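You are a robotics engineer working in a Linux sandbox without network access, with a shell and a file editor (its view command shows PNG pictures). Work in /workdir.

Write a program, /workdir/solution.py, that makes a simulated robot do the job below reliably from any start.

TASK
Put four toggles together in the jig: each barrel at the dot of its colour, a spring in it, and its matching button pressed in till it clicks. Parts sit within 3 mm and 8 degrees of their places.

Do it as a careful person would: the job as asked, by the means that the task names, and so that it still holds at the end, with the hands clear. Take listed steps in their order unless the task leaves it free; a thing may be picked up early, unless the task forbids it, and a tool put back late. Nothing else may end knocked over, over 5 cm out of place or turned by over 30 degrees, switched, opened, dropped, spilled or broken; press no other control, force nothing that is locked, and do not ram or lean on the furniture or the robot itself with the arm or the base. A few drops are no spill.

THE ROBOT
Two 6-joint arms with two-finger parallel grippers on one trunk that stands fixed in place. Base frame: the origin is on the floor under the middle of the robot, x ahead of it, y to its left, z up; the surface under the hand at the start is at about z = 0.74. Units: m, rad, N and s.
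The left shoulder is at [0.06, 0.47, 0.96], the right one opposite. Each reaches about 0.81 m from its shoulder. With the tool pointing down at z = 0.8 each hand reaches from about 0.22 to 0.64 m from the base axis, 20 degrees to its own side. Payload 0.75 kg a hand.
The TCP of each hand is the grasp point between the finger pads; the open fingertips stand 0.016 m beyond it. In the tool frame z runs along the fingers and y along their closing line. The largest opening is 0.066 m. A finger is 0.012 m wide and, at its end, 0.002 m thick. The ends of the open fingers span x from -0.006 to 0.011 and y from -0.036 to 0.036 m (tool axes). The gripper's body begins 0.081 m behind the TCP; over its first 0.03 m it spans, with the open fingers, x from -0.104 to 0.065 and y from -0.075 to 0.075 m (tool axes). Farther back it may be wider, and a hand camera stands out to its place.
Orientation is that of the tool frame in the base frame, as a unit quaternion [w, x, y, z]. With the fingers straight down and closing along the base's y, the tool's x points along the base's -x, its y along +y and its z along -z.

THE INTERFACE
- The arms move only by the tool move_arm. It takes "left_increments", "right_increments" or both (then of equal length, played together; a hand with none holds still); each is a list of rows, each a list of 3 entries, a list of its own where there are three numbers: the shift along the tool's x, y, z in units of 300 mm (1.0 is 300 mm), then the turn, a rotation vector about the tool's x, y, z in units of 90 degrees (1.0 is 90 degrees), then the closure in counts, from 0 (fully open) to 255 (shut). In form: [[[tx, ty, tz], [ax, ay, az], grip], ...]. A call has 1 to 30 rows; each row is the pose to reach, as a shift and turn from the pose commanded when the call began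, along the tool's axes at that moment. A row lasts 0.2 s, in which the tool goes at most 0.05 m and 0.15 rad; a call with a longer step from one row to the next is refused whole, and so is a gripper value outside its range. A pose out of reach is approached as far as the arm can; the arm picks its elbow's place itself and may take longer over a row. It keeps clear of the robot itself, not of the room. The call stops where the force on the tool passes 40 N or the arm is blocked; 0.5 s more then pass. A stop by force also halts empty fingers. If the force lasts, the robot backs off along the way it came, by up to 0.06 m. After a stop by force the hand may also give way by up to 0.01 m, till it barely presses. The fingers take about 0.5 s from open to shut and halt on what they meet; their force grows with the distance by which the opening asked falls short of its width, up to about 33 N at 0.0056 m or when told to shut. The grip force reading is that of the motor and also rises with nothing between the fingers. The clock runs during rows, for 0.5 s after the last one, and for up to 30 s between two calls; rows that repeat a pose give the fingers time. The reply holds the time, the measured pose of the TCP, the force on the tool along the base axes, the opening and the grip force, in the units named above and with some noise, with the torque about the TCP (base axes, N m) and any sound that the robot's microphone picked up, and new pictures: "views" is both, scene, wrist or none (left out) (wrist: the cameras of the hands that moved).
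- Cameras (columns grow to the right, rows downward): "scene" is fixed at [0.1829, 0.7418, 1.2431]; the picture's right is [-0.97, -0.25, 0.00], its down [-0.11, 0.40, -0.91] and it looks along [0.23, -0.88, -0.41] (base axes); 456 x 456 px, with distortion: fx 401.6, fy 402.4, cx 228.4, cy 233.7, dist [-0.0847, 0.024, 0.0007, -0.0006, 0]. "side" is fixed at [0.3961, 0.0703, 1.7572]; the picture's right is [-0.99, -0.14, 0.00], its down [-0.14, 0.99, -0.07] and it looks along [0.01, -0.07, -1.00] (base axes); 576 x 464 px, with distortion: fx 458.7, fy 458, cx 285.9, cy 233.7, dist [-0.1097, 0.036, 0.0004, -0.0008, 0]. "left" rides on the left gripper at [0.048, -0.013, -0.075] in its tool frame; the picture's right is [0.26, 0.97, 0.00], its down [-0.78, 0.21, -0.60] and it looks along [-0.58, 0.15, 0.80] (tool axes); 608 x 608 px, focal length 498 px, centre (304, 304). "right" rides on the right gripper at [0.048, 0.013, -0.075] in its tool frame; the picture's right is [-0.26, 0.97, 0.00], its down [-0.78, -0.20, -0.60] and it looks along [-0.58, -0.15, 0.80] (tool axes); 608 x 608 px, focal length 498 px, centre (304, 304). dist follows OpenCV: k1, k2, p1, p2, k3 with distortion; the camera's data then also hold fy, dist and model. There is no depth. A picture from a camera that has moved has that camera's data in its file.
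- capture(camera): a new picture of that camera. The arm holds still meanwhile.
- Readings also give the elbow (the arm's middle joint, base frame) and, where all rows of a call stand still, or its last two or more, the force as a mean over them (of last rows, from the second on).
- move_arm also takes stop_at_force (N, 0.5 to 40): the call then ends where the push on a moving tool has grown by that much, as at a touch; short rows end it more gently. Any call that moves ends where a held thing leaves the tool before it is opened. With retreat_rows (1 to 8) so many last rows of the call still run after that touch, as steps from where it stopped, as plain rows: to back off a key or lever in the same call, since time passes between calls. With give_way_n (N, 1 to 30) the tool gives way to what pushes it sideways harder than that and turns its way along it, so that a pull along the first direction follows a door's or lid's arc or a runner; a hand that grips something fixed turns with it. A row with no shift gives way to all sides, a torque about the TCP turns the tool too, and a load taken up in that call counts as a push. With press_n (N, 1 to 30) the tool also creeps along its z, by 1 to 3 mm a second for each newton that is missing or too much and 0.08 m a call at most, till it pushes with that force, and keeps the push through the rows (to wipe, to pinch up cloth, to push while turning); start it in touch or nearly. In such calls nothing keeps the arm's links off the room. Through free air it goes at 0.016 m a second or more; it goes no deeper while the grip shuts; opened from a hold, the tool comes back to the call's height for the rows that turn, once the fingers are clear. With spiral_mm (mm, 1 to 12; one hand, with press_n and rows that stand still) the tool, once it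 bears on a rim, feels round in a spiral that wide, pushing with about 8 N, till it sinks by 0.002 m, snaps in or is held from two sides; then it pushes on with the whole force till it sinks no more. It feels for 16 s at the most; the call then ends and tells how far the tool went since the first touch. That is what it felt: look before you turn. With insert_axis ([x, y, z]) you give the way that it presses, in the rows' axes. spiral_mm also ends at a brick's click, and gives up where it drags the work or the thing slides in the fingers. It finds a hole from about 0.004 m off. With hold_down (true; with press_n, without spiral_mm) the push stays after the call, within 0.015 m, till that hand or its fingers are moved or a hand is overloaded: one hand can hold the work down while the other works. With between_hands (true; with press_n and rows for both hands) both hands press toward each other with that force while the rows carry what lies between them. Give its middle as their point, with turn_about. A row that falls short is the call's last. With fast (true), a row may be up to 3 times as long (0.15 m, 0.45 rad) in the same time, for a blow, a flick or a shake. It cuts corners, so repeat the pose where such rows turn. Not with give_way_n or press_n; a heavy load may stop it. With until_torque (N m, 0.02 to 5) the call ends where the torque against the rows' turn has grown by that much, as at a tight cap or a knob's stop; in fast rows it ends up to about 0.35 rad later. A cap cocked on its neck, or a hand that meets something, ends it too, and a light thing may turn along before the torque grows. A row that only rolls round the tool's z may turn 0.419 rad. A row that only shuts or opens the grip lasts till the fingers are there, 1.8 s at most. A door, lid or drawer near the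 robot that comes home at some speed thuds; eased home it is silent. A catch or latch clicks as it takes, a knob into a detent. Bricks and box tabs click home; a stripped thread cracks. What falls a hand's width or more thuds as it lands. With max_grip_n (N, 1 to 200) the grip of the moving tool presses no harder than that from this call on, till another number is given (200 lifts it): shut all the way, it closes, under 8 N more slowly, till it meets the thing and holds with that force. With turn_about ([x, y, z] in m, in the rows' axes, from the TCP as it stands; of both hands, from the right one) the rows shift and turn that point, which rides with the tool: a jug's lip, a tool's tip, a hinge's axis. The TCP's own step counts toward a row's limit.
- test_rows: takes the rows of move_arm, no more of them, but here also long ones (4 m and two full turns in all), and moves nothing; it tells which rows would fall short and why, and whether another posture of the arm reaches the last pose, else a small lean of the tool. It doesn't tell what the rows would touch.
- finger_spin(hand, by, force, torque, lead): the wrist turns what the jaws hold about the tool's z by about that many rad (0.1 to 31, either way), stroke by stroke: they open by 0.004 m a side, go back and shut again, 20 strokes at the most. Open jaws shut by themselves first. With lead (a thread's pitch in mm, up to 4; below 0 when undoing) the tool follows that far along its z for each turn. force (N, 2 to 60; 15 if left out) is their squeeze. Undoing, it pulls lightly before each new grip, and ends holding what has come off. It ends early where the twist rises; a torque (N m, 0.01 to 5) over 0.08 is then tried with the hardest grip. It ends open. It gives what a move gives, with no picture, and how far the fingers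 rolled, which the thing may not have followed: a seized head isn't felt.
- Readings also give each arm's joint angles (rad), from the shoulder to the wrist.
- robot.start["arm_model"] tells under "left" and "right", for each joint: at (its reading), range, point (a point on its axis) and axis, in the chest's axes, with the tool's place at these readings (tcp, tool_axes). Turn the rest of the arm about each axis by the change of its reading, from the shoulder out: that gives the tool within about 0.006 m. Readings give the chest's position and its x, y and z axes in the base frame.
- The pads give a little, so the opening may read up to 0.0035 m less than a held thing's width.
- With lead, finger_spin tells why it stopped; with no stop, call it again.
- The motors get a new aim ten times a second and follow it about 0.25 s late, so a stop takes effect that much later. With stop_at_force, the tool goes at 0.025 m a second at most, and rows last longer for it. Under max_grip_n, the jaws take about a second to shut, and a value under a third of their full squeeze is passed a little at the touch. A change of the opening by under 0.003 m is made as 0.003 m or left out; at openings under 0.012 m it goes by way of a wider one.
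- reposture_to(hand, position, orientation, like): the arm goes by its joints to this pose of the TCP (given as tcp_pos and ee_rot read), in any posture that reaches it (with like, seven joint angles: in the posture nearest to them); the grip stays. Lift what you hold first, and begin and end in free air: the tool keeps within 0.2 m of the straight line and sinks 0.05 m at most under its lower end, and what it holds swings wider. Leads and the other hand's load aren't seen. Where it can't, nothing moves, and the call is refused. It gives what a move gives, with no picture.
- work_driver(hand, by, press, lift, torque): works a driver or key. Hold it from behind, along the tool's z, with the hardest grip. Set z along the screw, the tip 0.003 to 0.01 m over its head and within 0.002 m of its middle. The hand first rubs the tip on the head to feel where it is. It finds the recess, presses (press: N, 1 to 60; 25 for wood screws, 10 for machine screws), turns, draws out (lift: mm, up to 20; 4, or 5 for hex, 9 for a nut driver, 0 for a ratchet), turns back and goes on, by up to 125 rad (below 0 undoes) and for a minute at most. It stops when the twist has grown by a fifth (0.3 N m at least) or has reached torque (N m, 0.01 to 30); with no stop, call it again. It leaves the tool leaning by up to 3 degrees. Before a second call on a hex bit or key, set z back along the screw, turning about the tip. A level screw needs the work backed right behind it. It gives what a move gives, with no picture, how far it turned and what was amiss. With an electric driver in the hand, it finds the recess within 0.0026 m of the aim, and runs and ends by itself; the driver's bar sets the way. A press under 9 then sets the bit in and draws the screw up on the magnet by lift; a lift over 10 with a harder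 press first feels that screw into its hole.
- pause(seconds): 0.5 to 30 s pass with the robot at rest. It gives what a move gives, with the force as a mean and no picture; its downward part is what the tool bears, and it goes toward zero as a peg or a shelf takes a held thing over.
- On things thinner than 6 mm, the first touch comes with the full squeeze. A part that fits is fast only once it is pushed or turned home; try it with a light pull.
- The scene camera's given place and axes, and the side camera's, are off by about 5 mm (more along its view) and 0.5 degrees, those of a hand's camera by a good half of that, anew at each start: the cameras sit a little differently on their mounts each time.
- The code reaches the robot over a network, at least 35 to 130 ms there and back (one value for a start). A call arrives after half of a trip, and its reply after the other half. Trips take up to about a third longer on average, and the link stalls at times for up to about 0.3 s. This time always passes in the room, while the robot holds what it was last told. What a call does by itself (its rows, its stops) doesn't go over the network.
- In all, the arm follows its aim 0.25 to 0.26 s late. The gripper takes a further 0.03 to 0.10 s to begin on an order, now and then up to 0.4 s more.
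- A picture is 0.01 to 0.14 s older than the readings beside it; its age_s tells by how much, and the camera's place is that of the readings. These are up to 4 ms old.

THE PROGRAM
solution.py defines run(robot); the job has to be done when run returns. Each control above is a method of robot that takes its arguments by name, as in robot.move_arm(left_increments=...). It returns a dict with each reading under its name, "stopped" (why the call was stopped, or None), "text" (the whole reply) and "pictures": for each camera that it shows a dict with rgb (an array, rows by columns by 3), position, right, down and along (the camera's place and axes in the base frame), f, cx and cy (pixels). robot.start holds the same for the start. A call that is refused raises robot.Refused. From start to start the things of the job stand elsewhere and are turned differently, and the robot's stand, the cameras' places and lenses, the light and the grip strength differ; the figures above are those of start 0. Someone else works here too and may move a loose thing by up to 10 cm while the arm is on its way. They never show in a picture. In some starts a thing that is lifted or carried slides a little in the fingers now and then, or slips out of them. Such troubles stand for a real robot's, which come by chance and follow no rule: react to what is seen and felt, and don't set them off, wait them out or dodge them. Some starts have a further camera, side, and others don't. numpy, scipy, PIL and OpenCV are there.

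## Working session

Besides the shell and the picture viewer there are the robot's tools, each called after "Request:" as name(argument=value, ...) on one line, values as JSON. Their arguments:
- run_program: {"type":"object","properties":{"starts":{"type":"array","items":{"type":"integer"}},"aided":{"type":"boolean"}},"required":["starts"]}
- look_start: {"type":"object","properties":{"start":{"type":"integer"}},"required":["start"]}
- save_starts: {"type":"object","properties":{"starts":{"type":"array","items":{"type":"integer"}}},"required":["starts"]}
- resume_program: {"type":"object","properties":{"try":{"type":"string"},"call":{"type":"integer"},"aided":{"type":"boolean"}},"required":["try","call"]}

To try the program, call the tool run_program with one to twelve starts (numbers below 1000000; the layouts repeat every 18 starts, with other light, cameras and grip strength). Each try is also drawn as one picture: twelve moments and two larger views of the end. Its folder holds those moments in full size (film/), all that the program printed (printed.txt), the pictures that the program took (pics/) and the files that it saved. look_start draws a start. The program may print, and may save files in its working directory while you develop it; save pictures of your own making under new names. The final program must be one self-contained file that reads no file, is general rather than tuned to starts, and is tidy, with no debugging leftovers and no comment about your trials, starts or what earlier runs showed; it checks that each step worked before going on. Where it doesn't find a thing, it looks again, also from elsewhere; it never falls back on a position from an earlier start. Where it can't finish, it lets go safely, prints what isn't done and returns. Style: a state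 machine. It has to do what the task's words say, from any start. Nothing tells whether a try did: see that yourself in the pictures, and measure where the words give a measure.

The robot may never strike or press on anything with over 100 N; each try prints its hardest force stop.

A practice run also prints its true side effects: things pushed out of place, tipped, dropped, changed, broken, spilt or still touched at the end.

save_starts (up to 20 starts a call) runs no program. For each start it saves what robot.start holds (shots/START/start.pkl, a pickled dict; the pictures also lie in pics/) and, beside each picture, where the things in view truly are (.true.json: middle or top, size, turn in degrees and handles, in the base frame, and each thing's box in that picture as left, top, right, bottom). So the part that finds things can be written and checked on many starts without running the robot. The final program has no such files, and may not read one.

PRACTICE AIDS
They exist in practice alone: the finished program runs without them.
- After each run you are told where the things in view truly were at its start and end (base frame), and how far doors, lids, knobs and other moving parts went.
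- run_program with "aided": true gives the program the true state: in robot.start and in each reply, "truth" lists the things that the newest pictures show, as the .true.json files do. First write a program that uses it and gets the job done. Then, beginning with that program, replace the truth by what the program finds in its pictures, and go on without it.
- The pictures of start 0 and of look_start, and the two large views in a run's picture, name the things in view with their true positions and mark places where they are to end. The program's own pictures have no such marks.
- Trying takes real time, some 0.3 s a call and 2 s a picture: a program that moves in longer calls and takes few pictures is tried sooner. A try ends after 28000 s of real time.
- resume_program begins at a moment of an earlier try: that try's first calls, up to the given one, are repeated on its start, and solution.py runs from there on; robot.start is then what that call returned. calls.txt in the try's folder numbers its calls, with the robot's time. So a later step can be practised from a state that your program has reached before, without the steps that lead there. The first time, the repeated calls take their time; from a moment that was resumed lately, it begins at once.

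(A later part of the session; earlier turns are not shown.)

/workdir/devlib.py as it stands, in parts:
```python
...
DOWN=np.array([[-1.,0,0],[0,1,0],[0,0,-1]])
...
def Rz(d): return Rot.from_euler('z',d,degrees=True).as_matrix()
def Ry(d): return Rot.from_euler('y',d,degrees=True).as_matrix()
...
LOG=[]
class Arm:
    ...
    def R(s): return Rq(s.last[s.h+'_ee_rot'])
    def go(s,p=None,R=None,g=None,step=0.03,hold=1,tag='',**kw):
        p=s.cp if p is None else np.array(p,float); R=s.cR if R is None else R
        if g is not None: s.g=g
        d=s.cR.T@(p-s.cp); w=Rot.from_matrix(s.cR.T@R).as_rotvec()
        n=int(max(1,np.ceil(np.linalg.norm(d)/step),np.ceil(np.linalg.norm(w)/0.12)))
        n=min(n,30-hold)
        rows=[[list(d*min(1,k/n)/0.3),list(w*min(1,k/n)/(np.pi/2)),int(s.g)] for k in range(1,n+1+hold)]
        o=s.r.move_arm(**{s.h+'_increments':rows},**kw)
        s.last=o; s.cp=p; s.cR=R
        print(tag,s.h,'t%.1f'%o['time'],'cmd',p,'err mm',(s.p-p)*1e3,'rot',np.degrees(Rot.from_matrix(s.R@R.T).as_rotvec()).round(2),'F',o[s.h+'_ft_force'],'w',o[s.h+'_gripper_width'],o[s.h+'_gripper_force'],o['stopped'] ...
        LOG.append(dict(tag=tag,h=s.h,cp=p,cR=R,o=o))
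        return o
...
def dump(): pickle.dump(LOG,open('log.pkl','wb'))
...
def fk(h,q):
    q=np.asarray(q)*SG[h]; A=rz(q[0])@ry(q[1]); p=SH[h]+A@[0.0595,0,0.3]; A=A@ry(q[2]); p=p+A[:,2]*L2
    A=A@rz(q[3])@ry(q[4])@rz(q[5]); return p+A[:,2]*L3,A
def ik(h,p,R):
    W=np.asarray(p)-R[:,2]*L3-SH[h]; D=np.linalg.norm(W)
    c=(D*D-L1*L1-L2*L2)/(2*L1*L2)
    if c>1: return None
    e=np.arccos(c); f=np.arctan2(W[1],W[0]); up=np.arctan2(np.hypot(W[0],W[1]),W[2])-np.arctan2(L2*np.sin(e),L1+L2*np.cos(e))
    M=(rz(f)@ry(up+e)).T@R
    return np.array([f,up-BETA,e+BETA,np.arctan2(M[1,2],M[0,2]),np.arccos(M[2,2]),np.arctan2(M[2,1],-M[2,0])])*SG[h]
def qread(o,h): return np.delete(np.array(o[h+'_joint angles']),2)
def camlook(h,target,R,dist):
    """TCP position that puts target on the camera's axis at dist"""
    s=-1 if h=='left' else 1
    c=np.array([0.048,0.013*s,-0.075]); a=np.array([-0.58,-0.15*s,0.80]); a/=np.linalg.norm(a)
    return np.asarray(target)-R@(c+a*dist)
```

Request:
run_program(starts=[0])

```text
start 0: the program ran to its end; ended at 240 s after 243 calls; force stops 0; side effects: none; picture: runs/003_start0/film.png
truly, at the start (base frame, m): red toggle barrel middle [0.504, 0.196, 0.757], turned -98.0 degrees; toggle spring middle [0.394, 0.058, 0.753], turned -102.0 degrees; yellow toggle barrel middle [0.399, 0.172, 0.757], turned -70.0 degrees; toggle spring middle [0.387, 0.023, 0.753], turned -102.0 degrees; green toggle barrel middle [0.318, 0.016, 0.757], turned -69.0 degrees; toggle spring middle [0.379, -0.012, 0.753], turned -102.0 degrees; blue toggle barrel middle [0.308, -0.032, 0.757], turned 36.0 degrees; toggle spring middle [0.371, -0.047, 0.753], turned -102.0 degrees; red toggle button middle [0.394, -0.189, 0.759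], turned -116.0 degrees; yellow toggle button middle [0.458, -0.167, 0.759], turned -116.0 degrees; green toggle button middle [0.415, -0.146, 0.759], turned -116.0 degrees; blue toggle button middle [0.437, -0.21, 0.759], turned -116.0 degrees; spring holder middle [0.383, 0.005, 0.744], turned -102.0 degrees; button holder middle [0.426, -0.178, 0.745], turned -116.0 degrees; strap buckle middle [0.36, -0.282, 0.746], turned -82.0 degrees; oval cord lock middle [0.5, -0.282, 0.746], turned -160.0 degrees
truly, at the end (base frame, m): red toggle barrel middle [0.504, 0.196, 0.757], turned -98.0 degrees; toggle spring middle [0.394, 0.058, 0.753], turned -102.0 degrees; yellow toggle barrel middle [0.399, 0.172, 0.757], turned -70.0 degrees; toggle spring middle [0.387, 0.023, 0.753], turned -102.0 degrees; green toggle barrel middle [0.318, 0.016, 0.757], turned -69.0 degrees; toggle spring middle [0.379, -0.012, 0.753], turned -102.0 degrees; blue toggle barrel middle [0.308, -0.032, 0.757], turned 36.0 degrees; toggle spring middle [0.371, -0.047, 0.753], turned -102.0 degrees; red toggle button middle [0.394, -0.189, 0.759], turned -116.0 degrees; yellow toggle button middle [0.458, -0.167, 0.759], turned -116.0 degrees; green toggle button middle [0.415, -0.146, 0.759], turned -116.0 degrees; blue toggle button middle [0.437, -0.21, 0.759], turned -116.0 degrees; spring holder middle [0.383, 0.005, 0.744], turned -102.0 degrees; button holder middle [0.426, -0.178, 0.745], turned -116.0 degrees; strap buckle middle [0.36, -0.282, 0.746], turned -82.0 degrees; toggle leaflet middle [0.792, -0.045, 0.873], turned -91.0 degrees
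66 0.0 
ax2 left t220.9 cmd [0.53  0.02  0.835] err mm [-1.7  1.1 -8. ] rot [0.72 0.95 0.05] F [-0.7, -0.2, 0.0] w 0.066 0.0 
ax2 left t221.9 cmd [0.53  0.02  0.834] err mm [-1.2  0.7 -6.8] rot [0.62 0.84 0.01] F [-2.1, 0.9, -0.7] w 0.066 0.1 
ax2 left t222.8 cmd [0.53  0.02  0.833] err mm [-1.1  0.7 -5.5] rot [0.53 0.8  0.22] F [-0.3, 1.6, -0.3] w 0.066 0.0 
ax2 left t223.8 cmd [0.53  0.02  0.832] err mm [-0.6  0.4 -3.8] rot [0.36 0.59 0.03] F [0.9, -2.1, 1.0] w 0.066 0.0 
ax2 left t224.8 cmd [0.53  0.02  0.831] err mm [-0.6  0.4 -2.8] rot [0.36 0.59 0.03] F [1.8, -2.3, 0.1] w 0.066 0.1 
ax2 left t225.8 cmd [0.53 0.02 0.83] err mm [-0.5  0.4 -1.7] rot [0.36 0.59 0.03] F [0.2, 0.5, -0.3] w 0.066 0.0 
ax2 left t226.8 cmd [0.53  0.02  0.829] err mm [-0.2 -0.6 -0.5] rot [0.   0.44 0.  ] F [1.3, -1.0, 1.1] w 0.066 0.0 
ax2 left t227.7 cmd [0.53  0.02  0.828] err mm [-0.1 -0.5  0.3] rot [-0.04  0.33  0.11] F [1.9, -3.0, -0.1] w 0.066 0.1 
ax2 left t228.7 cmd [0.53  0.02  0.827] err mm [-0.1 -0.5  1.1] rot [-0.04  0.33  0.11] F [-1.2, 3.0, 0.5] w 0.066 0.1 
ax2 left t229.7 cmd [0.53  0.02  0.826] err mm [-0.1 -0.5  2.1] rot [-0.04  0.33  0.11] F [-1.3, 1.8, 0.9] w 0.066 0.1 
ax2 left t230.6 cmd [0.53  0.02  0.825] err mm [ 0.1 -0.3  3. ] rot [-0.04  0.33  0.11] F [-1.0, 1.6, 2.6] w 0.066 0.1 
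ax2 left t231.6 cmd [0.53  0.02  0.824] err mm [ 0.3 -0.5  4. ] rot [-0.19  0.33  0.17] F [-2.1, 2.5, 2.5] w 0.066 0.1 
ax2 left t232.6 cmd [0.53  0.02  0.823] err mm [ 0.3 -0.6  3.5] rot [-0.19  0.33  0.17] F [-0.9, 2.0, 0.9] w 0.066 0.1 
ax2 left t233.5 cmd [0.53  0.02  0.822] err mm [ 0.4 -1.3  4.9] rot [-0.41  0.08  0.08] F [0.2, -0.4, 1.1] w 0.066 0.0 
ax2 left t234.5 cmd [0.53  0.02  0.821] err mm [ 0.4 -1.   4.9] rot [-0.3   0.08  0.12] F [-1.1, 1.1, 0.6] w 0.066 0.2 
ax2 left t235.5 cmd [0.53 0.02 0.82] err mm [ 0.4 -1.   5.6] rot [-0.3   0.08  0.12] F [0.0, 0.4, 1.5] w 0.066 0.1 
ax2 left t236.4 cmd [0.53  0.02  0.819] err mm [ 0.7 -0.8  5.2] rot [-0.3   0.08  0.12] F [0.5, -0.5, 1.9] w 0.066 0.1 
ax2 left t237.4 cmd [0.53  0.02  0.818] err mm [ 0.5 -1.   4.9] rot [-0.3   0.08  0.12] F [-0.2, 0.0, 1.8] w 0.066 0.1 
ax2 left t238.4 cmd [0.53  0.02  0.822] err mm [ 0.4 -0.9  0.7] rot [-0.26  0.08  0.02] F [0.7, -0.3, 0.6] w 0.066 0.0 
ax2 left t239.3 cmd [0.53  0.02  0.826] err mm [-0.2 -0.2 -4.1] rot [0.11 0.44 0.04] F [1.5, -1.3, -0.8] w 0.066 0.1 
ax2 left t240.3 cmd [0.53 0.02 0.83] err mm [-1.1  0.8 -9.1] rot [ 0.51  0.69 -0.04] F [-1.2, 1.9, -0.9] w 0.066 0.2
```

```bash
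cd /workdir; cat > t3.py <<'E'
from devlib import *
L=pickle.load(open('runs/003_start0/log.pkl','rb'))
for i,e in enumerate(L):
    if e['h']!='left': continue
    q=qread(e['o'],'left'); qc=ik('left',e['cp'],e['cR']); p,R=fk('left',q)
    if i<42 or 80<i<121 and i%2: print(e['tag'],(qc*1e3).round(0).astype(int),((q-qc)*1e3).round(0).astype(int),((np.array(e['o']['left_tcp_pos'])-e['cp'])*1e3).round(1),((np.array(e['o']['left_tcp_pos'])-p)*1e3).round(1))
E
python3 t3.py; sed -n 2,6p runs/003_start0/printed.txt
```

```text
base [ 755  557 1550    0 1035  755] [ -3 -12  -2   0   5  -1] [1.8 0.4 6.4] [-0.1  0.2  0.3]
ax0 [ 754  559 1547    0 1036  754] [-2 -9  3  0  4 -2] [0.  1.  3.6] [ 0.1 -0.1  0.4]
ax0 [ 752  561 1543    0 1038  752] [ 0 -9  7  0  4  0] [-1.1  1.1  3.3] [ 0.5 -0.5  1. ]
ax0 [ 751  563 1539    0 1040  751] [ 1 -6  6  0  2  1] [-1.2  0.4  1.8] [ 0.5 -0.4  0.6]
ax0 [ 749  565 1535    0 1041  749] [ 3 -6  3  0  4  3] [-1.5 -0.2  2.3] [0.1 0.1 0.2]
ax0 [ 748  567 1531    0 1043  748] [ 4 -7  7  0  2  2] [-2.4 -0.3  1.9] [ 0.3 -0.1  0.3]
ax0 [ 746  569 1527    0 1045  746] [ 3 -5  5  0  2  3] [-1.8  0.   2.1] [ 0.  -0.   0.8]
ax0 [ 745  571 1524    0 1047  745] [ 4 -4 -2  0  5  2] [-1.3 -1.4  2.5] [-0.  0. -0.]
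ax0 [ 744  574 1520    0 1048  744] [ 3 -7  2  0  4  3] [-1.9 -1.1  2.5] [-0.3 -0.4 -0. ]
ax0 [ 742  576 1516    0 1050  742] [ 3 -5  2  0  4  3] [-1.8 -1.1  2.5] [-0.2 -0.7  0.8]
ax0 [ 741  578 1512    0 1052  741] [ 3 -6  1  0  4  3] [-1.7 -1.   2. ] [-0.3 -0.2 -0.5]
ax0 [ 739  580 1508    0 1054  739] [ 3 -8  5  0  2 -1] [-1.5  0.   2.2] [ 0.3  0.1 -0.3]
ax0 [ 738  582 1504    0 1055  738] [ 4 -6  6  0  1  0] [-2.  -0.5  1.8] [ 0.4 -0.   0.4]
ax0 [ 739  580 1508    0 1054  739] [ 3 -4  2  0  2 -1] [-0.8 -0.5  1.9] [ 0.6 -0.   0.5]
ax0 [ 741  578 1512    0 1052  741] [ 1 -2 -2  0  4 -3] [ 0.2 -0.6  1.9] [ 0.6 -0.1  0.5]
ax0 [ 742  576 1516    0 1050  742] [ 0  0 -6  2  2 -2] [ 1.4 -0.7  1.6] [0.4 0.6 0.2]
ax0 [ 744  574 1520    0 1048  744] [-2  2 -9  2  4 -4] [ 2.2 -0.7  1.5] [0.5 0.4 0.4]
ax0 [ 745  571 1524    0 1047  745] [-3  5 -9  2  5 -3] [ 1.9 -0.3  0.7] [ 0.2 -0.2  0.6]
ax0 [ 746  569 1527    0 1045  746] [ -2   7 -12   2   7  -4] [ 2.6 -0.3  0.6] [0.6 0.5 0.5]
ax0 [ 748  567 1531    0 1043  748] [-3  9 -9  2  6 -4] [ 1.8 -0.3 -1.2] [ 0.5 -0.4  0.5]
ax0 [ 749  565 1535    0 1041  749] [ -2  11 -11   2   8  -2] [ 1.3 -0.5 -1.8] [ 0.1 -0.4  0.5]
ax0 [ 751  563 1539    0 1040  751] [ -2  13 -10   2   5  -4] [ 1.4  0.5 -3. ] [0.6 0.7 0.6]
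ax0 [ 752  561 1543    0 1038  752] [-2 13 -7  2  4 -3] [ 0.2  0.8 -4.8] [-0.2  0.2 -0.4]
ax0 [ 754  559 1547    0 1036  754] [-2 15 -9  2  6 -4] [ 0.5  0.6 -4.8] [0.3 0.2 0.1]
ax0 [ 755  557 1550    0 1035  755] [-3 17 -5  2  5 -5] [ 0.2  2.1 -6.4] [0.5 0.3 0.3]
ax0 [ 757  555 1554    0 1033  757] [-3 19 -6  2  5 -3] [-0.1  1.2 -6.8] [ 0.4 -0.4  0.7]
ax0 [ 758  552 1558    0 1031  758] [ -4  20 -10   2   7  -4] [ 0.9  1.2 -6.7] [ 0.2 -0.2 -0.2]
ax0 [ 760  550 1562    0 1029  760] [-4 19 -9  2  8 -4] [ 0.3  1.5 -6. ] [ 0.  -0.   0.4]
ax0 [ 761  548 1565    0 1028  761] [-4 17 -6  2  5 -4] [ 0.   1.9 -6.6] [-0.4  0.1 -0.5]
ax0 [ 763  546 1569    0 1026  763] [-2 19 -7  2  5 -4] [-0.4  1.2 -7. ] [ 0.   0.3 -0.2]
ax0 [ 764  544 1573    0 1024  764] [ -3  21 -11   2   7  -5] [ 0.5  1.3 -6.9] [-0.1  0.4 -0.1]
ax0 [ 765  542 1577    0 1023  765] [ -4  22 -10   2   5  -4] [ 0.5  1.5 -7.4] [-0.3 -0.1  0.2]
ax0 [ 767  540 1580    0 1021  767] [-3 20 -7  2  5 -3] [-0.1  1.  -7.4] [-0.1 -0.4 -0.1]
ax0 [ 769  538 1584    0 1020  769] [ -5  22 -11   2   6  -5] [ 0.7  1.1 -7.4] [-0.3 -0.3 -0.1]
ax0 [ 770  536 1588    0 1018  770] [ -4  23 -10   2   5  -4] [ 0.6  1.2 -7.6] [ 0.  -0.3  0.5]
ax0 [ 772  534 1591    0 1016  772] [ -6  21 -10   2   7  -6] [ 1.   1.6 -6.8] [-0.2 -0.3  0.2]
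ax0 [ 773  532 1595    0 1015  773] [-3 20 -8  2  4 -5] [ 0.5  1.7 -7.1] [0.3 0.5 0.1]
ax0 [ 767  540 1580    0 1021  767] [ 3 12  7  2 -2  1] [-3.5  1.6 -6.9] [0.3 0.4 0.3]
ax0 [ 761  548 1565    0 1028  761] [ 3  4 13  2 -3  2] [-4.3  1.  -4.5] [ 0.1 -0.8  0.4]
ax0 [ 755  557 1550    0 1035  755] [ 2 -5 12  2 -4  1] [-3.1  0.8 -0.5] [-0.2 -0.2  0.3]
ax1 [ 754  555 1554    0 1033  754] [ 3 -3  8  2 -2  2] [-2.9 -0.3 -0.3] [-0.  -0.3  0.5]
ax2 [ 755  553 1549    0 1040  755] [ 2 19 -6  2  0  1] [-1.1 -0.7 -7.1] [ 0.1 -0.1  0.2]
ax2 [ 755  550 1547    0 1045  755] [ 2 21 -2  2 -1 -1] [-1.7 -0.2 -8.5] [ 0.5 -0.6  0.8]
ax2 [ 755  546 1546    0 1050  755] [ 2 19 -1  2 -1 -1] [-2.1  0.2 -8.1] [ 0.3 -0.3  0.4]
ax2 [ 755  543 1544    0 1055  755] [ 2 21  1  2 -3 -1] [-2.6  0.7 -9.6] [ 0.1 -0.1  0.4]
ax2 [ 755  540 1542    0 1060  755] [ 2 20  3  2 -2 -1] [-2.6  0.9 -9.1] [ 0.6 -0.4  1. ]
ax2 [ 755  537 1540    0 1065  755] [ 2 22  3  2 -2 -1] [ -3.2   1.3 -10.7] [ 0.1 -0.1  0.4]
ax2 [ 755  540 1542    0 1060  755] [ 2 19  1  2  3 -1] [-2.8  1.1 -8.1] [ 0.5 -0.3  1. ]
ax2 [ 755  543 1544    0 1055  755] [ 1 14 -3  2  6 -1] [-2.3  0.7 -5.7] [-0.3 -0.1  0. ]
ax2 [ 755  546 1546    0 1050  755] [ 1 11 -5  2  6 -1] [-1.7  0.3 -3.5] [-0.4  0.2  0.2]
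ax2 [ 755  550 1547    0 1045  755] [ 1  7 -4  2  6 -1] [-0.5 -0.5 -1.3] [ 0.6 -0.4  0.9]
ax2 [ 755  553 1549    0 1040  755] [ 1  4 -6  2  7 -1] [-0.1 -0.9  0.7] [ 0.4 -0.3  1. ]
ax2 [ 755  557 1550    0 1035  755] [ 1  0 -7  2  7 -1] [ 0.5 -1.4  2.5] [ 0.2 -0.1  0.8]
ax2 [ 755  560 1552    0 1030  755] [ 1 -3 -9  2  7 -1] [ 0.9 -1.8  4.3] [-0.1  0.2  0.6]
ax2 [ 755  564 1553    0 1025  755] [ 1 -7 -8  2  8 -1] [ 1.4 -2.3  5.9] [ 0.3 -0.3  0.7]
ax2 [ 755  567 1555    0 1020  755] [ 1 -8 -7  2  6 -1] [ 1.3 -2.1  6.1] [0.2 0.  0.6]
ax2 [ 755  571 1556    0 1015  755] [  1 -11  -4   2   4  -1] [ 1.2 -2.1  6.2] [ 0.2 -0.1  0.2]
ax2 [ 755  574 1558    0 1010  755] [ 1 -7 -6  2  8 -1] [ 0.9 -1.6  5.2] [ 0.4 -0.1  0.4]
ax2 [ 755  578 1559    0 1005  755] [ 1 -7 -6  2  6 -1] [ 1.1 -1.9  5.1] [ 0.3 -0.1  0.5]
ax2 [ 755  564 1553    0 1025  755] [ 1  7  0  2  0 -1] [-1.2  0.1 -2.9] [-0.   0.   0.5]
base [ 940  956 1002 -854  859 1412] [ -1  -8   3  14   1 -11] [-1.4  0.4  2.4] [-0.5  0.3  0.2]
base left t4.0 cmd [0.4  0.15 0.83] err mm [1.8 0.4 6.4] rot [-0.34 -0.46  0.11] F [0.2, -0.4, 1.2] w 0.066 0.0 
[0.4017 0.1505 0.8361] [1.2, -0.6, 1.4]
[0.4016 0.1505 0.8359] [0.2, -0.8, 1.7]
[0.4015 0.1507 0.8357] [0.2, -0.1, 1.2]
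ax0 left t8.1 cmd [0.401 0.15  0.83 ] err mm [0.  1.  3.6] rot [-0.11 -0.11  0.11] F [-2.6, 1.5, 1.2] w 0.066 0.0 
```

```bash
cd /workdir; sed -i 's/^        print(tag,s.h/        if VERB: print(tag,s.h/; s/^LOG=\[\]/LOG=[]; VERB=0/' devlib.py; cat devlib.py > solution.py; cat >> solution.py <<'E'
def ok(h,p,R,zmin=0.80):
    q=ik(h,p,R)
    if q is None or q[2]<0.55 or q[4]<0.3 or q[4]>2.1 or abs(q[5])>2.9 or abs(q[3])>2.0: return False
    pts=np.array([[0,.036,.016],[0,-.036,.016],[.065,.075,-.081],[.065,-.075,-.081],[-.104,.04,-.081],[-.104,-.04,-.081],[-.11,0,-.13]])@R.T+p
    return pts[:,2].min()>zmin and pts[:,0].max()<0.60
def run(robot):
    L=Arm(robot,'left'); R=Arm(robot,'right')
    y0=robot.start['left_tcp_pos'][1]
    J={0.1171:[0.531,-0.012],0.3284:[0.44,0.04],0.0456:[0.527,-0.147]}
    J=J[min(J,key=lambda k:abs(k-y0))]
    rng=np.random.default_rng(int(y0*1e4))
    R.go([0.3,-0.4,1.0],DOWN); L.go([0.3,0.4,1.0],DOWN)
    for A,s in ((L,1),(R,-1)):
        poses=[]
        while len(poses)<22:
            Rm=Rz(rng.uniform(-60,60))@Ry(-rng.uniform(-35,45))@DOWN
            p=camlook(A.h,[J[0]+rng.uniform(-.02,.04),J[1]+rng.uniform(-.05,.05),0.755],Rm,rng.uniform(0.13,0.33))
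            if ok(A.h,p,Rm): poses.append((p,Rm))
        while poses:
            k=int(np.argmin([np.linalg.norm(p-A.cp)+0.2*np.linalg.norm(Rm-A.cR) for p,Rm in poses]))
            p,Rm=poses.pop(k)
            qa,qb=ik(A.h,A.cp,A.cR),ik(A.h,p,Rm)
            rows=[]
            n=int(min(26,max(3,np.abs(qb-qa).max()/0.06)))
            for t in list(np.linspace(0,1,n+1)[1:])+[1,1]:
                pp,RR=fk(A.h,qa+(qb-qa)*t)
                rows.append([list(A.cR.T@(pp-A.cp)/0.3),list(Rot.from_matrix(A.cR.T@RR).as_rotvec()/(np.pi/2)),0])
            o=robot.move_arm(**{A.h+'_increments':rows},views='wrist'); A.last=o; A.cp=p; A.cR=Rm
            LOG.append(dict(tag='jig',h=A.h,cp=p,cR=Rm,o=o))
            if np.linalg.norm(A.p-p)>0.015 or o['stopped']: print(A.h,p,A.p,o['stopped'])
        o=robot.reposture_to(hand=A.h,position=[0.3,0.4*s,1.0],orientation=[0,0,1,0]); print(o['text'][:100])
    dump()
E
```

```text
(no output)
```

Request:
run_program(starts=[0,3,7], aided=true)

```text
start 0: the program ran to its end; ended at 111 s after 48 calls; force stops 0; side effects: none; picture: runs/004_start0/film.png
truly, at the start (base frame, m): red toggle barrel middle [0.504, 0.196, 0.757], turned -98.0 degrees; toggle spring middle [0.394, 0.058, 0.753], turned -102.0 degrees; yellow toggle barrel middle [0.399, 0.172, 0.757], turned -70.0 degrees; toggle spring middle [0.387, 0.023, 0.753], turned -102.0 degrees; green toggle barrel middle [0.318, 0.016, 0.757], turned -69.0 degrees; toggle spring middle [0.379, -0.012, 0.753], turned -102.0 degrees; blue toggle barrel middle [0.308, -0.032, 0.757], turned 36.0 degrees; toggle spring middle [0.371, -0.047, 0.753], turned -102.0 degrees; red toggle button middle [0.394, -0.189, 0.759], turned -116.0 degrees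; yellow toggle button middle [0.458, -0.167, 0.759], turned -116.0 degrees; green toggle button middle [0.415, -0.146, 0.759], turned -116.0 degrees; blue toggle button middle [0.437, -0.21, 0.759], turned -116.0 degrees; spring holder middle [0.383, 0.005, 0.744], turned -102.0 degrees; button holder middle [0.426, -0.178, 0.745], turned -116.0 degrees; strap buckle middle [0.36, -0.282, 0.746], turned -82.0 degrees; oval cord lock middle [0.5, -0.282, 0.746], turned -160.0 degrees
truly, at the end (base frame, m): red toggle barrel middle [0.504, 0.196, 0.757], turned -98.0 degrees; yellow toggle barrel middle [0.399, 0.172, 0.757], turned -70.0 degrees; green toggle barrel middle [0.318, 0.016, 0.757], turned -69.0 degrees; toggle spring middle [0.379, -0.012, 0.753], turned -102.0 degrees; blue toggle barrel middle [0.308, -0.032, 0.757], turned 36.0 degrees; toggle spring middle [0.371, -0.047, 0.753], turned -102.0 degrees; red toggle button middle [0.394, -0.189, 0.759], turned -116.0 degrees; yellow toggle button middle [0.458, -0.167, 0.759], turned -116.0 degrees; green toggle button middle [0.415, -0.146, 0.759], turned -116.0 degrees; blue toggle button middle [0.437, -0.21, 0.759], turned -116.0 degrees; strap buckle middle [0.36, -0.282, 0.746], turned -82.0 degrees; half-round ring middle [0.43, -0.338, 0.745], turned -105.0 degrees; white cord reel middle [0.468, 0.37, 0.761], turned -90.0 degrees; sample case middle [0.43, -0.51, 0.75], turned -90.0 degrees; orange cord reel middle [0.529, 0.37, 0.761], turned -90.0 degrees; oval cord lock middle [0.5, -0.282, 0.746], turned -160.0 degrees
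time: 62.9
left_tcp_pos: [0.2998, 0.3998, 0.9958]
left_ee_rot: [-0.008, 0.004, 1.0, 0.004]
left_ft_f
time: 110.8
left_tcp_pos: [0.2984, 0.4006, 0.9956]
left_ee_rot: [-0.006, 0.003, 1.0, 0.003]
left_ft_

start 3: the program ran to its end; ended at 111 s after 48 calls; force stops 0; side effects: none; picture: runs/004_start3/film.png
truly, at the start (base frame, m): red toggle barrel middle [0.515, 0.113, 0.757], turned 89.0 degrees; toggle spring middle [0.244, 0.091, 0.753], turned -87.0 degrees; yellow toggle barrel middle [0.319, 0.242, 0.757], turned 79.0 degrees; toggle spring middle [0.246, 0.055, 0.753], turned -87.0 degrees; green toggle barrel middle [0.376, 0.217, 0.757], turned -100.0 degrees; toggle spring middle [0.247, 0.019, 0.753], turned -87.0 degrees; blue toggle barrel middle [0.254, 0.183, 0.757], turned -179.0 degrees; toggle spring middle [0.249, -0.017, 0.753], turned -87.0 degrees; red toggle button middle [0.302, -0.141, 0.759], turned -82.0 degrees; yellow toggle button middle [0.343, -0.087, 0.759], turned -82.0 degrees; green toggle button middle [0.295, -0.093, 0.759], turned -82.0 degrees; blue toggle button middle [0.349, -0.134, 0.759], turned -82.0 degrees; button holder middle [0.322, -0.114, 0.745], turned -82.0 degrees; oval cord lock middle [0.4, -0.232, 0.746], turned -160.0 degrees; orange cord reel middle [0.429, 0.42, 0.761], turned -90.0 degrees; half-round ring middle [0.33, -0.288, 0.745], turned -105.0 degrees
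truly, at the end (base frame, m): red toggle barrel middle [0.515, 0.113, 0.757], turned 89.0 degrees; toggle spring middle [0.244, 0.091, 0.753], turned -87.0 degrees; yellow toggle barrel middle [0.319, 0.242, 0.757], turned 79.0 degrees; toggle spring middle [0.246, 0.055, 0.753], turned -87.0 degrees; green toggle barrel middle [0.376, 0.217, 0.757], turned -100.0 degrees; toggle spring middle [0.247, 0.019, 0.753], turned -87.0 degrees; blue toggle barrel middle [0.254, 0.183, 0.757], turned -179.0 degrees; toggle spring middle [0.249, -0.017, 0.753], turned -87.0 degrees; red toggle button middle [0.302, -0.141, 0.759], turned -82.0 degrees; yellow toggle button middle [0.343, -0.087, 0.759], turned -82.0 degrees; green toggle button middle [0.295, -0.093, 0.759], turned -82.0 degrees; blue toggle button middle [0.349, -0.134, 0.759], turned -82.0 degrees; white cord reel middle [0.368, 0.42, 0.761], turned -90.0 degrees; sample case middle [0.33, -0.46, 0.75], turned -90.0 degrees; orange cord reel middle [0.429, 0.42, 0.761], turned -90.0 degrees; half-round ring middle [0.33, -0.288, 0.745], turned -105.0 degrees
left [ 0.3022 -0.0595  0.8503] [ 0.3052 -0.0557  0.8332] None
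left [ 0.272  -0.032   0.8588] [ 0.2746 -0.0282  0.8442] None
left [0.4087 0.0041 0.8678] [0.4094 0.0081 0.8492] None
time: 56.0
left_tcp_pos: [0.3014, 0.3993, 0.996]
left_ee_rot: [-0.007, -0.001, 1.0, 0.003]
left_ft_f
right [0.1972 0.0263 0.815 ] [0.2175 0.0282 0.8115] None
right [ 0.3003 -0.0614  0.8214] [ 0.3203 -0.0567  0.8124] None
right [ 0.3383 -0.065   0.8342] [ 0.3569 -0.061   0.8333] None
right [ 0.3474 -0.0367  0.8557] [ 0.3669 -0.0331  0.8538] None
right [ 0.3507 -0.0448  0.8591] [ 0.3694 -0.0404  0.8581] None
right [ 0.3338 -0.1124  0.9033] [ 0.3566 -0.1058  0.8946] None
right [ 0.3088 -0.1244  0.9126] [ 0.3334 -0.1185  0.9066] None
right [ 0.4024 -0.0102  0.8165] [ 0.422  -0.0075  0.8135] None
right [0.3691 0.0375 0.8338] [0.3932 0.0405 0.8281] None
right [0.3043 0.048  0.9024] [0.3265 0.044  0.8824] None
right [0.304  0.0535 0.8607] [0.3264 0.0514 0.8404] None
right [0.3582 0.0537 0.8201] [0.3808 0.0551 0.8154] None
time: 111.2
left_tcp_pos: [0.2985, 0.4004, 0.9959]
left_ee_rot: [-0.009, -0.002, 1.0, 0.002]
left_ft

start 7: the program ran to its end; ended at 105 s after 48 calls; force stops 0; side effects: none; picture: runs/004_start7/film.png
truly, at the start (base frame, m): red toggle barrel middle [0.384, -0.049, 0.757], turned 94.0 degrees; toggle spring middle [0.4, -0.112, 0.753], turned -96.0 degrees; yellow toggle barrel middle [0.416, 0.031, 0.757], turned -56.0 degrees; toggle spring middle [0.397, -0.148, 0.753], turned -96.0 degrees; green toggle barrel middle [0.462, 0.01, 0.757], turned -100.0 degrees; toggle spring middle [0.393, -0.184, 0.753], turned -96.0 degrees; blue toggle barrel middle [0.319, -0.093, 0.757], turned 58.0 degrees; toggle spring middle [0.389, -0.219, 0.753], turned -96.0 degrees; red toggle button middle [0.369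, -0.337, 0.759], turned -89.0 degrees; yellow toggle button middle [0.415, -0.288, 0.759], turned -89.0 degrees; green toggle button middle [0.368, -0.289, 0.759], turned -89.0 degrees; blue toggle button middle [0.417, -0.336, 0.759], turned -89.0 degrees; button holder middle [0.392, -0.313, 0.745], turned -89.0 degrees; strap buckle middle [0.36, -0.432, 0.746], turned -82.0 degrees; oval cord lock middle [0.5, -0.432, 0.746], turned -160.0 degrees; half-round ring middle [0.43, -0.488, 0.745], turned -105.0 degrees
truly, at the end (base frame, m): red toggle barrel middle [0.384, -0.049, 0.757], turned 94.0 degrees; toggle spring middle [0.4, -0.112, 0.753], turned -96.0 degrees; yellow toggle barrel middle [0.416, 0.031, 0.757], turned -56.0 degrees; toggle spring middle [0.397, -0.148, 0.753], turned -96.0 degrees; green toggle barrel middle [0.462, 0.01, 0.757], turned -100.0 degrees; toggle spring middle [0.393, -0.184, 0.753], turned -96.0 degrees; blue toggle barrel middle [0.319, -0.093, 0.757], turned 58.0 degrees; toggle spring middle [0.389, -0.219, 0.753], turned -96.0 degrees; red toggle button middle [0.369, -0.337, 0.759], turned -89.0 degrees; yellow toggle button middle [0.415, -0.288, 0.759], turned -89.0 degrees; green toggle button middle [0.368, -0.289, 0.759], turned -89.0 degrees; blue toggle button middle [0.417, -0.336, 0.759], turned -89.0 degrees; strap buckle middle [0.36, -0.432, 0.746], turned -82.0 degrees; button holder middle [0.392, -0.313, 0.745], turned -89.0 degrees; half-round ring middle [0.43, -0.488, 0.745], turned -105.0 degrees; oval cord lock middle [0.5, -0.432, 0.746], turned -160.0 degrees
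time: 51.9
left_tcp_pos: [0.3017, 0.3992, 0.9957]
left_ee_rot: [-0.005, 0.0, 1.0, 0.006]
left_ft_for
time: 104.9
left_tcp_pos: [0.2988, 0.4, 0.9956]
left_ee_rot: [-0.006, -0.001, 1.0, 0.004]
left_ft_fo
```

```bash
cd /workdir; cat > t4.py <<'E'
from devlib import *
import cv2
L=pickle.load(open('runs/004_start7/log.pkl','rb'))
for i,e in enumerate(L):
    h=e['h'];o=e['o']
    extra=[l for l in o['text'].split('\n') if not l.startswith(('time','left_','right_','chest'))]
    err=(np.array(o[h+'_tcp_pos'])-e['cp'])*1e3
    if np.linalg.norm(err)>11 or [x for x in extra if 'allow' not in x]: print(i,h,o['time'],e['cp'],err.round(0),ik(h,e['cp'],e['cR']).round(2),[x for x in extra if 'allow' not in x])
L=pickle.load(open('runs/004_start0/log.pkl','rb'))
ims=[cv2.resize(p['rgb'],(304,304),interpolation=cv2.INTER_AREA) for e in L for c,p in e['o'].get('pictures',{}).items()]
cv2.imwrite('pics/a.png',np.vstack([np.hstack(ims[k:k+6]) for k in (0,6,22,28)])[...,::-1])
E
python3 t4.py | head -12
```

```text
3 left 12.5 [ 0.3445 -0.0825  0.8389] [  2.   3. -13.] [ 1.22  0.84  1.1  -0.52  0.87  1.08] []
5 left 15.7 [ 0.3496 -0.0766  0.8246] [ -2.   2. -13.] [ 1.19  0.84  1.13 -0.45  0.81  0.94] []
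8 left 21.0 [ 0.4034 -0.074   0.8264] [ -2.   2. -14.] [ 1.05  0.99  0.8  -0.17  1.02  0.48] []
9 left 23.0 [ 0.3747 -0.0518  0.8518] [  0.   2. -12.] [ 1.08  0.78  1.11 -0.21  0.89  0.53] []
13 left 30.1 [ 0.3825 -0.041   0.8395] [  0.   2. -12.] [ 1.03  0.75  1.22 -0.11  0.76  0.25] []
14 left 32.1 [ 0.3809 -0.0445  0.8365] [  1.   3. -11.] [ 1.07  0.72  1.33 -0.32  0.6   0.56] []
22 left 47.4 [ 0.3403 -0.0893  0.8595] [  1.   2. -14.] [ 1.18  0.83  1.01 -0.3   0.94  0.71] []
23 left 50.0 [ 0.347  -0.0481  0.8136] [  2.   3. -11.] [ 1.19  0.73  1.44 -0.74  0.56  1.2 ] []
28 right 63.0 [ 0.4537 -0.1727  0.8859] [  1.  -0. -12.] [0.61 0.7  1.11 0.09 1.52 0.44] []
40 right 89.7 [ 0.3757 -0.0683  0.8589] [  0.  -2. -11.] [ 1.04  0.62  1.37 -0.4   1.14  1.62] []
43 right 95.2 [ 0.4384 -0.0795  0.8649] [  1.  -2. -13.] [ 0.83  0.76  1.05 -0.07  1.32  1.45] []
```

View /workdir/pics/a.png

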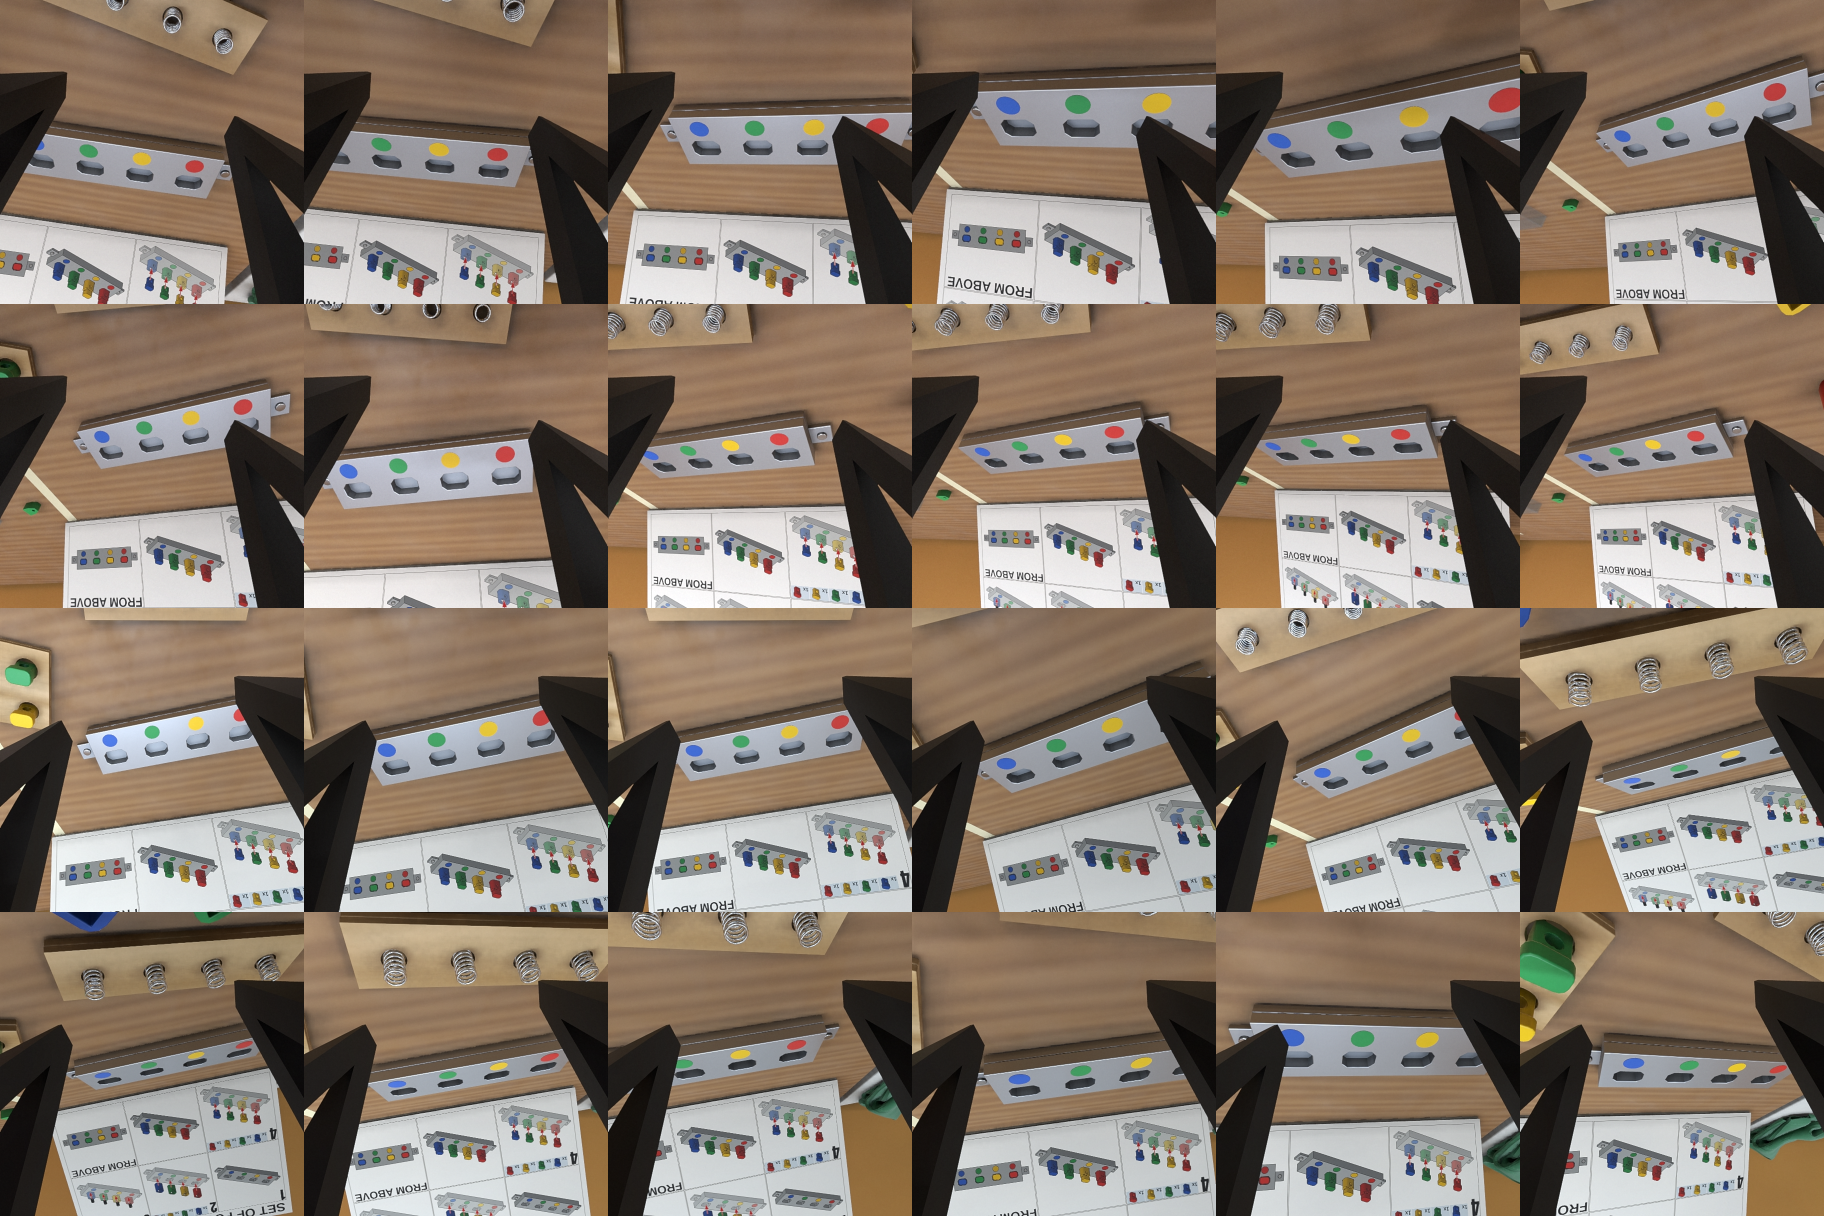

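```bash
cd /workdir; sed -i 's/004_start7/004_start3/; s/>11 or/>14 or/' t4.py; python3 t4.py | head -9
```

```text
8 left 20.7 [ 0.3022 -0.0595  0.8503] [  3.   4. -17.] [ 1.28  0.94  0.83 -0.43  1.37  1.59] []
9 left 22.3 [ 0.272  -0.032   0.8588] [  3.   4. -15.] [ 1.33  0.82  1.03 -0.44  1.36  1.79] []
11 left 26.4 [0.4087 0.0041 0.8678] [  1.   4. -19.] [ 0.93  0.98  0.63 -0.02  1.54  1.54] []
12 left 28.0 [0.3941 0.0147 0.8795] [  0.   1. -14.] [0.89 0.85 0.84 0.14 1.45 1.59] []
34 right 80.8 [0.1972 0.0263 0.815 ] [20.  2. -3.] [ 1.54  0.69  1.54 -0.83  0.95  1.87] ["right hand out of reach, approached as far as the arm can: row 6 (row 6: the arm would meet the robot's body; short by 0.018 m and 0.035 rad)"]
35 right 83.6 [ 0.3003 -0.0614  0.8214] [20.  5. -9.] [ 1.17  0.42  1.98 -0.93  0.39  1.41] []
36 right 88.3 [ 0.3383 -0.065   0.8342] [19.  4. -1.] [ 1.    0.43  1.85 -0.18  0.44  0.33] []
37 right 89.9 [ 0.3474 -0.0367  0.8557] [20.  4. -2.] [ 1.    0.47  1.65 -0.06  0.63  0.14] []
38 right 91.5 [ 0.3507 -0.0448  0.8591] [19.  4. -1.] [ 0.98  0.52  1.53 -0.02  0.85  0.06] []
```

```bash
cd /workdir; cat > vis.py <<'E'
import numpy as np, cv2, pickle
from scipy.spatial.transform import Rotation as Rot
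from scipy.optimize import least_squares
np.set_printoptions(precision=4,suppress=True,linewidth=200)
def rv(w): return cv2.Rodrigues(np.asarray(w,float))[0]
def camof(p):
    R=np.array([p['right'],p['down'],p['along']]).T; u,_,v=np.linalg.svd(R); return u@v,np.array(p['position'],float)
def proj(R,t,P,f=498.,c=303.5):
    Q=(np.asarray(P)-t)@R; return Q[...,:2]/Q[...,2:]*f+c
def back(R,t,uv,z,f=498.,c=303.5):
    uv=np.asarray(uv,float); d=np.concatenate([(uv-c)/f,np.ones(uv.shape[:-1]+(1,))],-1)@R.T
    return t+d*((z-t[2])/d[...,2:])
def rect(rgb,R,t,c,z,w,h,res):
    X,Y=np.meshgrid(c[0]+np.arange(h/2,-h/2,-res),c[1]+np.arange(w/2,-w/2,-res),indexing='ij')
    uv=proj(R,t,np.stack([X,Y,np.full_like(X,z)],-1)).astype('f4')
    return cv2.remap(rgb,uv[...,0],uv[...,1],cv2.INTER_CUBIC)
def polyedges(V,n,closed=True,trim=0.15):
    V=np.asarray(V,float); W=np.roll(V,-1,0)
    if not closed: V,W=V[:-1],W[:-1]
    P=[];T=[]
    n=np.broadcast_to(n,len(V))
    for a,b,k in zip(V,W,n):
        s=(np.linspace(trim,1-trim,k) if k>1 else np.array([.5]))[:,None]; P.append(a+(b-a)*s); T.append(np.tile((b-a)/np.linalg.norm(b-a),(k,1)))
    return np.vstack(P),np.vstack(T)
def circ(c,r,n):
    a=np.arange(n)*2*np.pi/n; return np.asarray(c)+r*np.c_[np.cos(a),np.sin(a),0*a],np.c_[-np.sin(a),np.cos(a),0*a]
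def normals(R,t,P,T):
    uv=proj(R,t,P); d=proj(R,t,P+T*1e-4)-uv; d/=np.linalg.norm(d,axis=1,keepdims=True)+1e-12; return uv,np.c_[d[:,1],-d[:,0]]
def search(img,uv,n,L):
    s=np.arange(-L-1,L+1.01,0.5); tg=np.c_[-n[:,1],n[:,0]]
    pr=0
    for k in (-1.5,0,1.5):
        xy=(uv[:,None]+s[None,:,None]*n[:,None]+k*tg[:,None]).astype('f4')
        pr=pr+cv2.remap(img,xy[...,0],xy[...,1],cv2.INTER_LINEAR)/3
    g=np.linalg.norm(pr[:,2:]-pr[:,:-2],axis=2); s=s[1:-1]
    w=g*np.exp(-0.5*(s/(L*0.9))**2); i=np.clip(w.argmax(1),1,len(s)-2); r=np.arange(len(i))
    a,b,c=g[r,i-1],g[r,i],g[r,i+1]; den=a-2*b+c
    off=np.where(den<-1e-6,0.5*(a-c)/np.minimum(den,-1e-6),0).clip(-1,1)
    ok=(uv>L+2).all(1)&(uv<605-L).all(1)
    return s[i]+off*0.5,b*ok
def prep(rgb): return cv2.GaussianBlur(rgb.astype('f4'),(0,0),0.8)
def fingers(rgb):
    m=(cv2.GaussianBlur(rgb,(0,0),1.5).max(2)<62).astype('u1'); n,l,st,_=cv2.connectedComponentsWithStats(m)
    m=np.isin(l,[i for i in range(1,n) if st[i,4]>8000]).astype('u1'); return cv2.dilate(m,np.ones((11,11),'u1'))
def at(m,uv): q=np.clip(uv.round().astype(int),0,607); return m[q[:,1],q[:,0]]
def draw(rgb,uv,col=(255,0,255),k=2):
    for p in uv:
        if np.abs(p).max()<2000: cv2.circle(rgb,(int(round(((p[0]+.5)*k-.5)*8)),int(round(((p[1]+.5)*k-.5)*8))),8,col,-1,cv2.LINE_AA,3)
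def pics(run):
    for e in pickle.load(open(f'runs/{run}/log.pkl','rb')):
        for c,p in e['o'].get('pictures',{}).items():
            if c in('left','right'): yield e,c,p
E
cat > t5.py <<'E'
from vis import *
ims=[]
for e,c,p in pics('002_start0'):
    if e['tag']=='jig' and len(ims)<1:
        R,t=camof(p); ims.append(rect(p['rgb'],R,t,[0.53,0.03],0.756,0.18,0.1,0.0001))
cv2.imwrite('pics/a.png',np.vstack(ims)[...,::-1])
E
python3 t5.py
```

```text
(no output)
```

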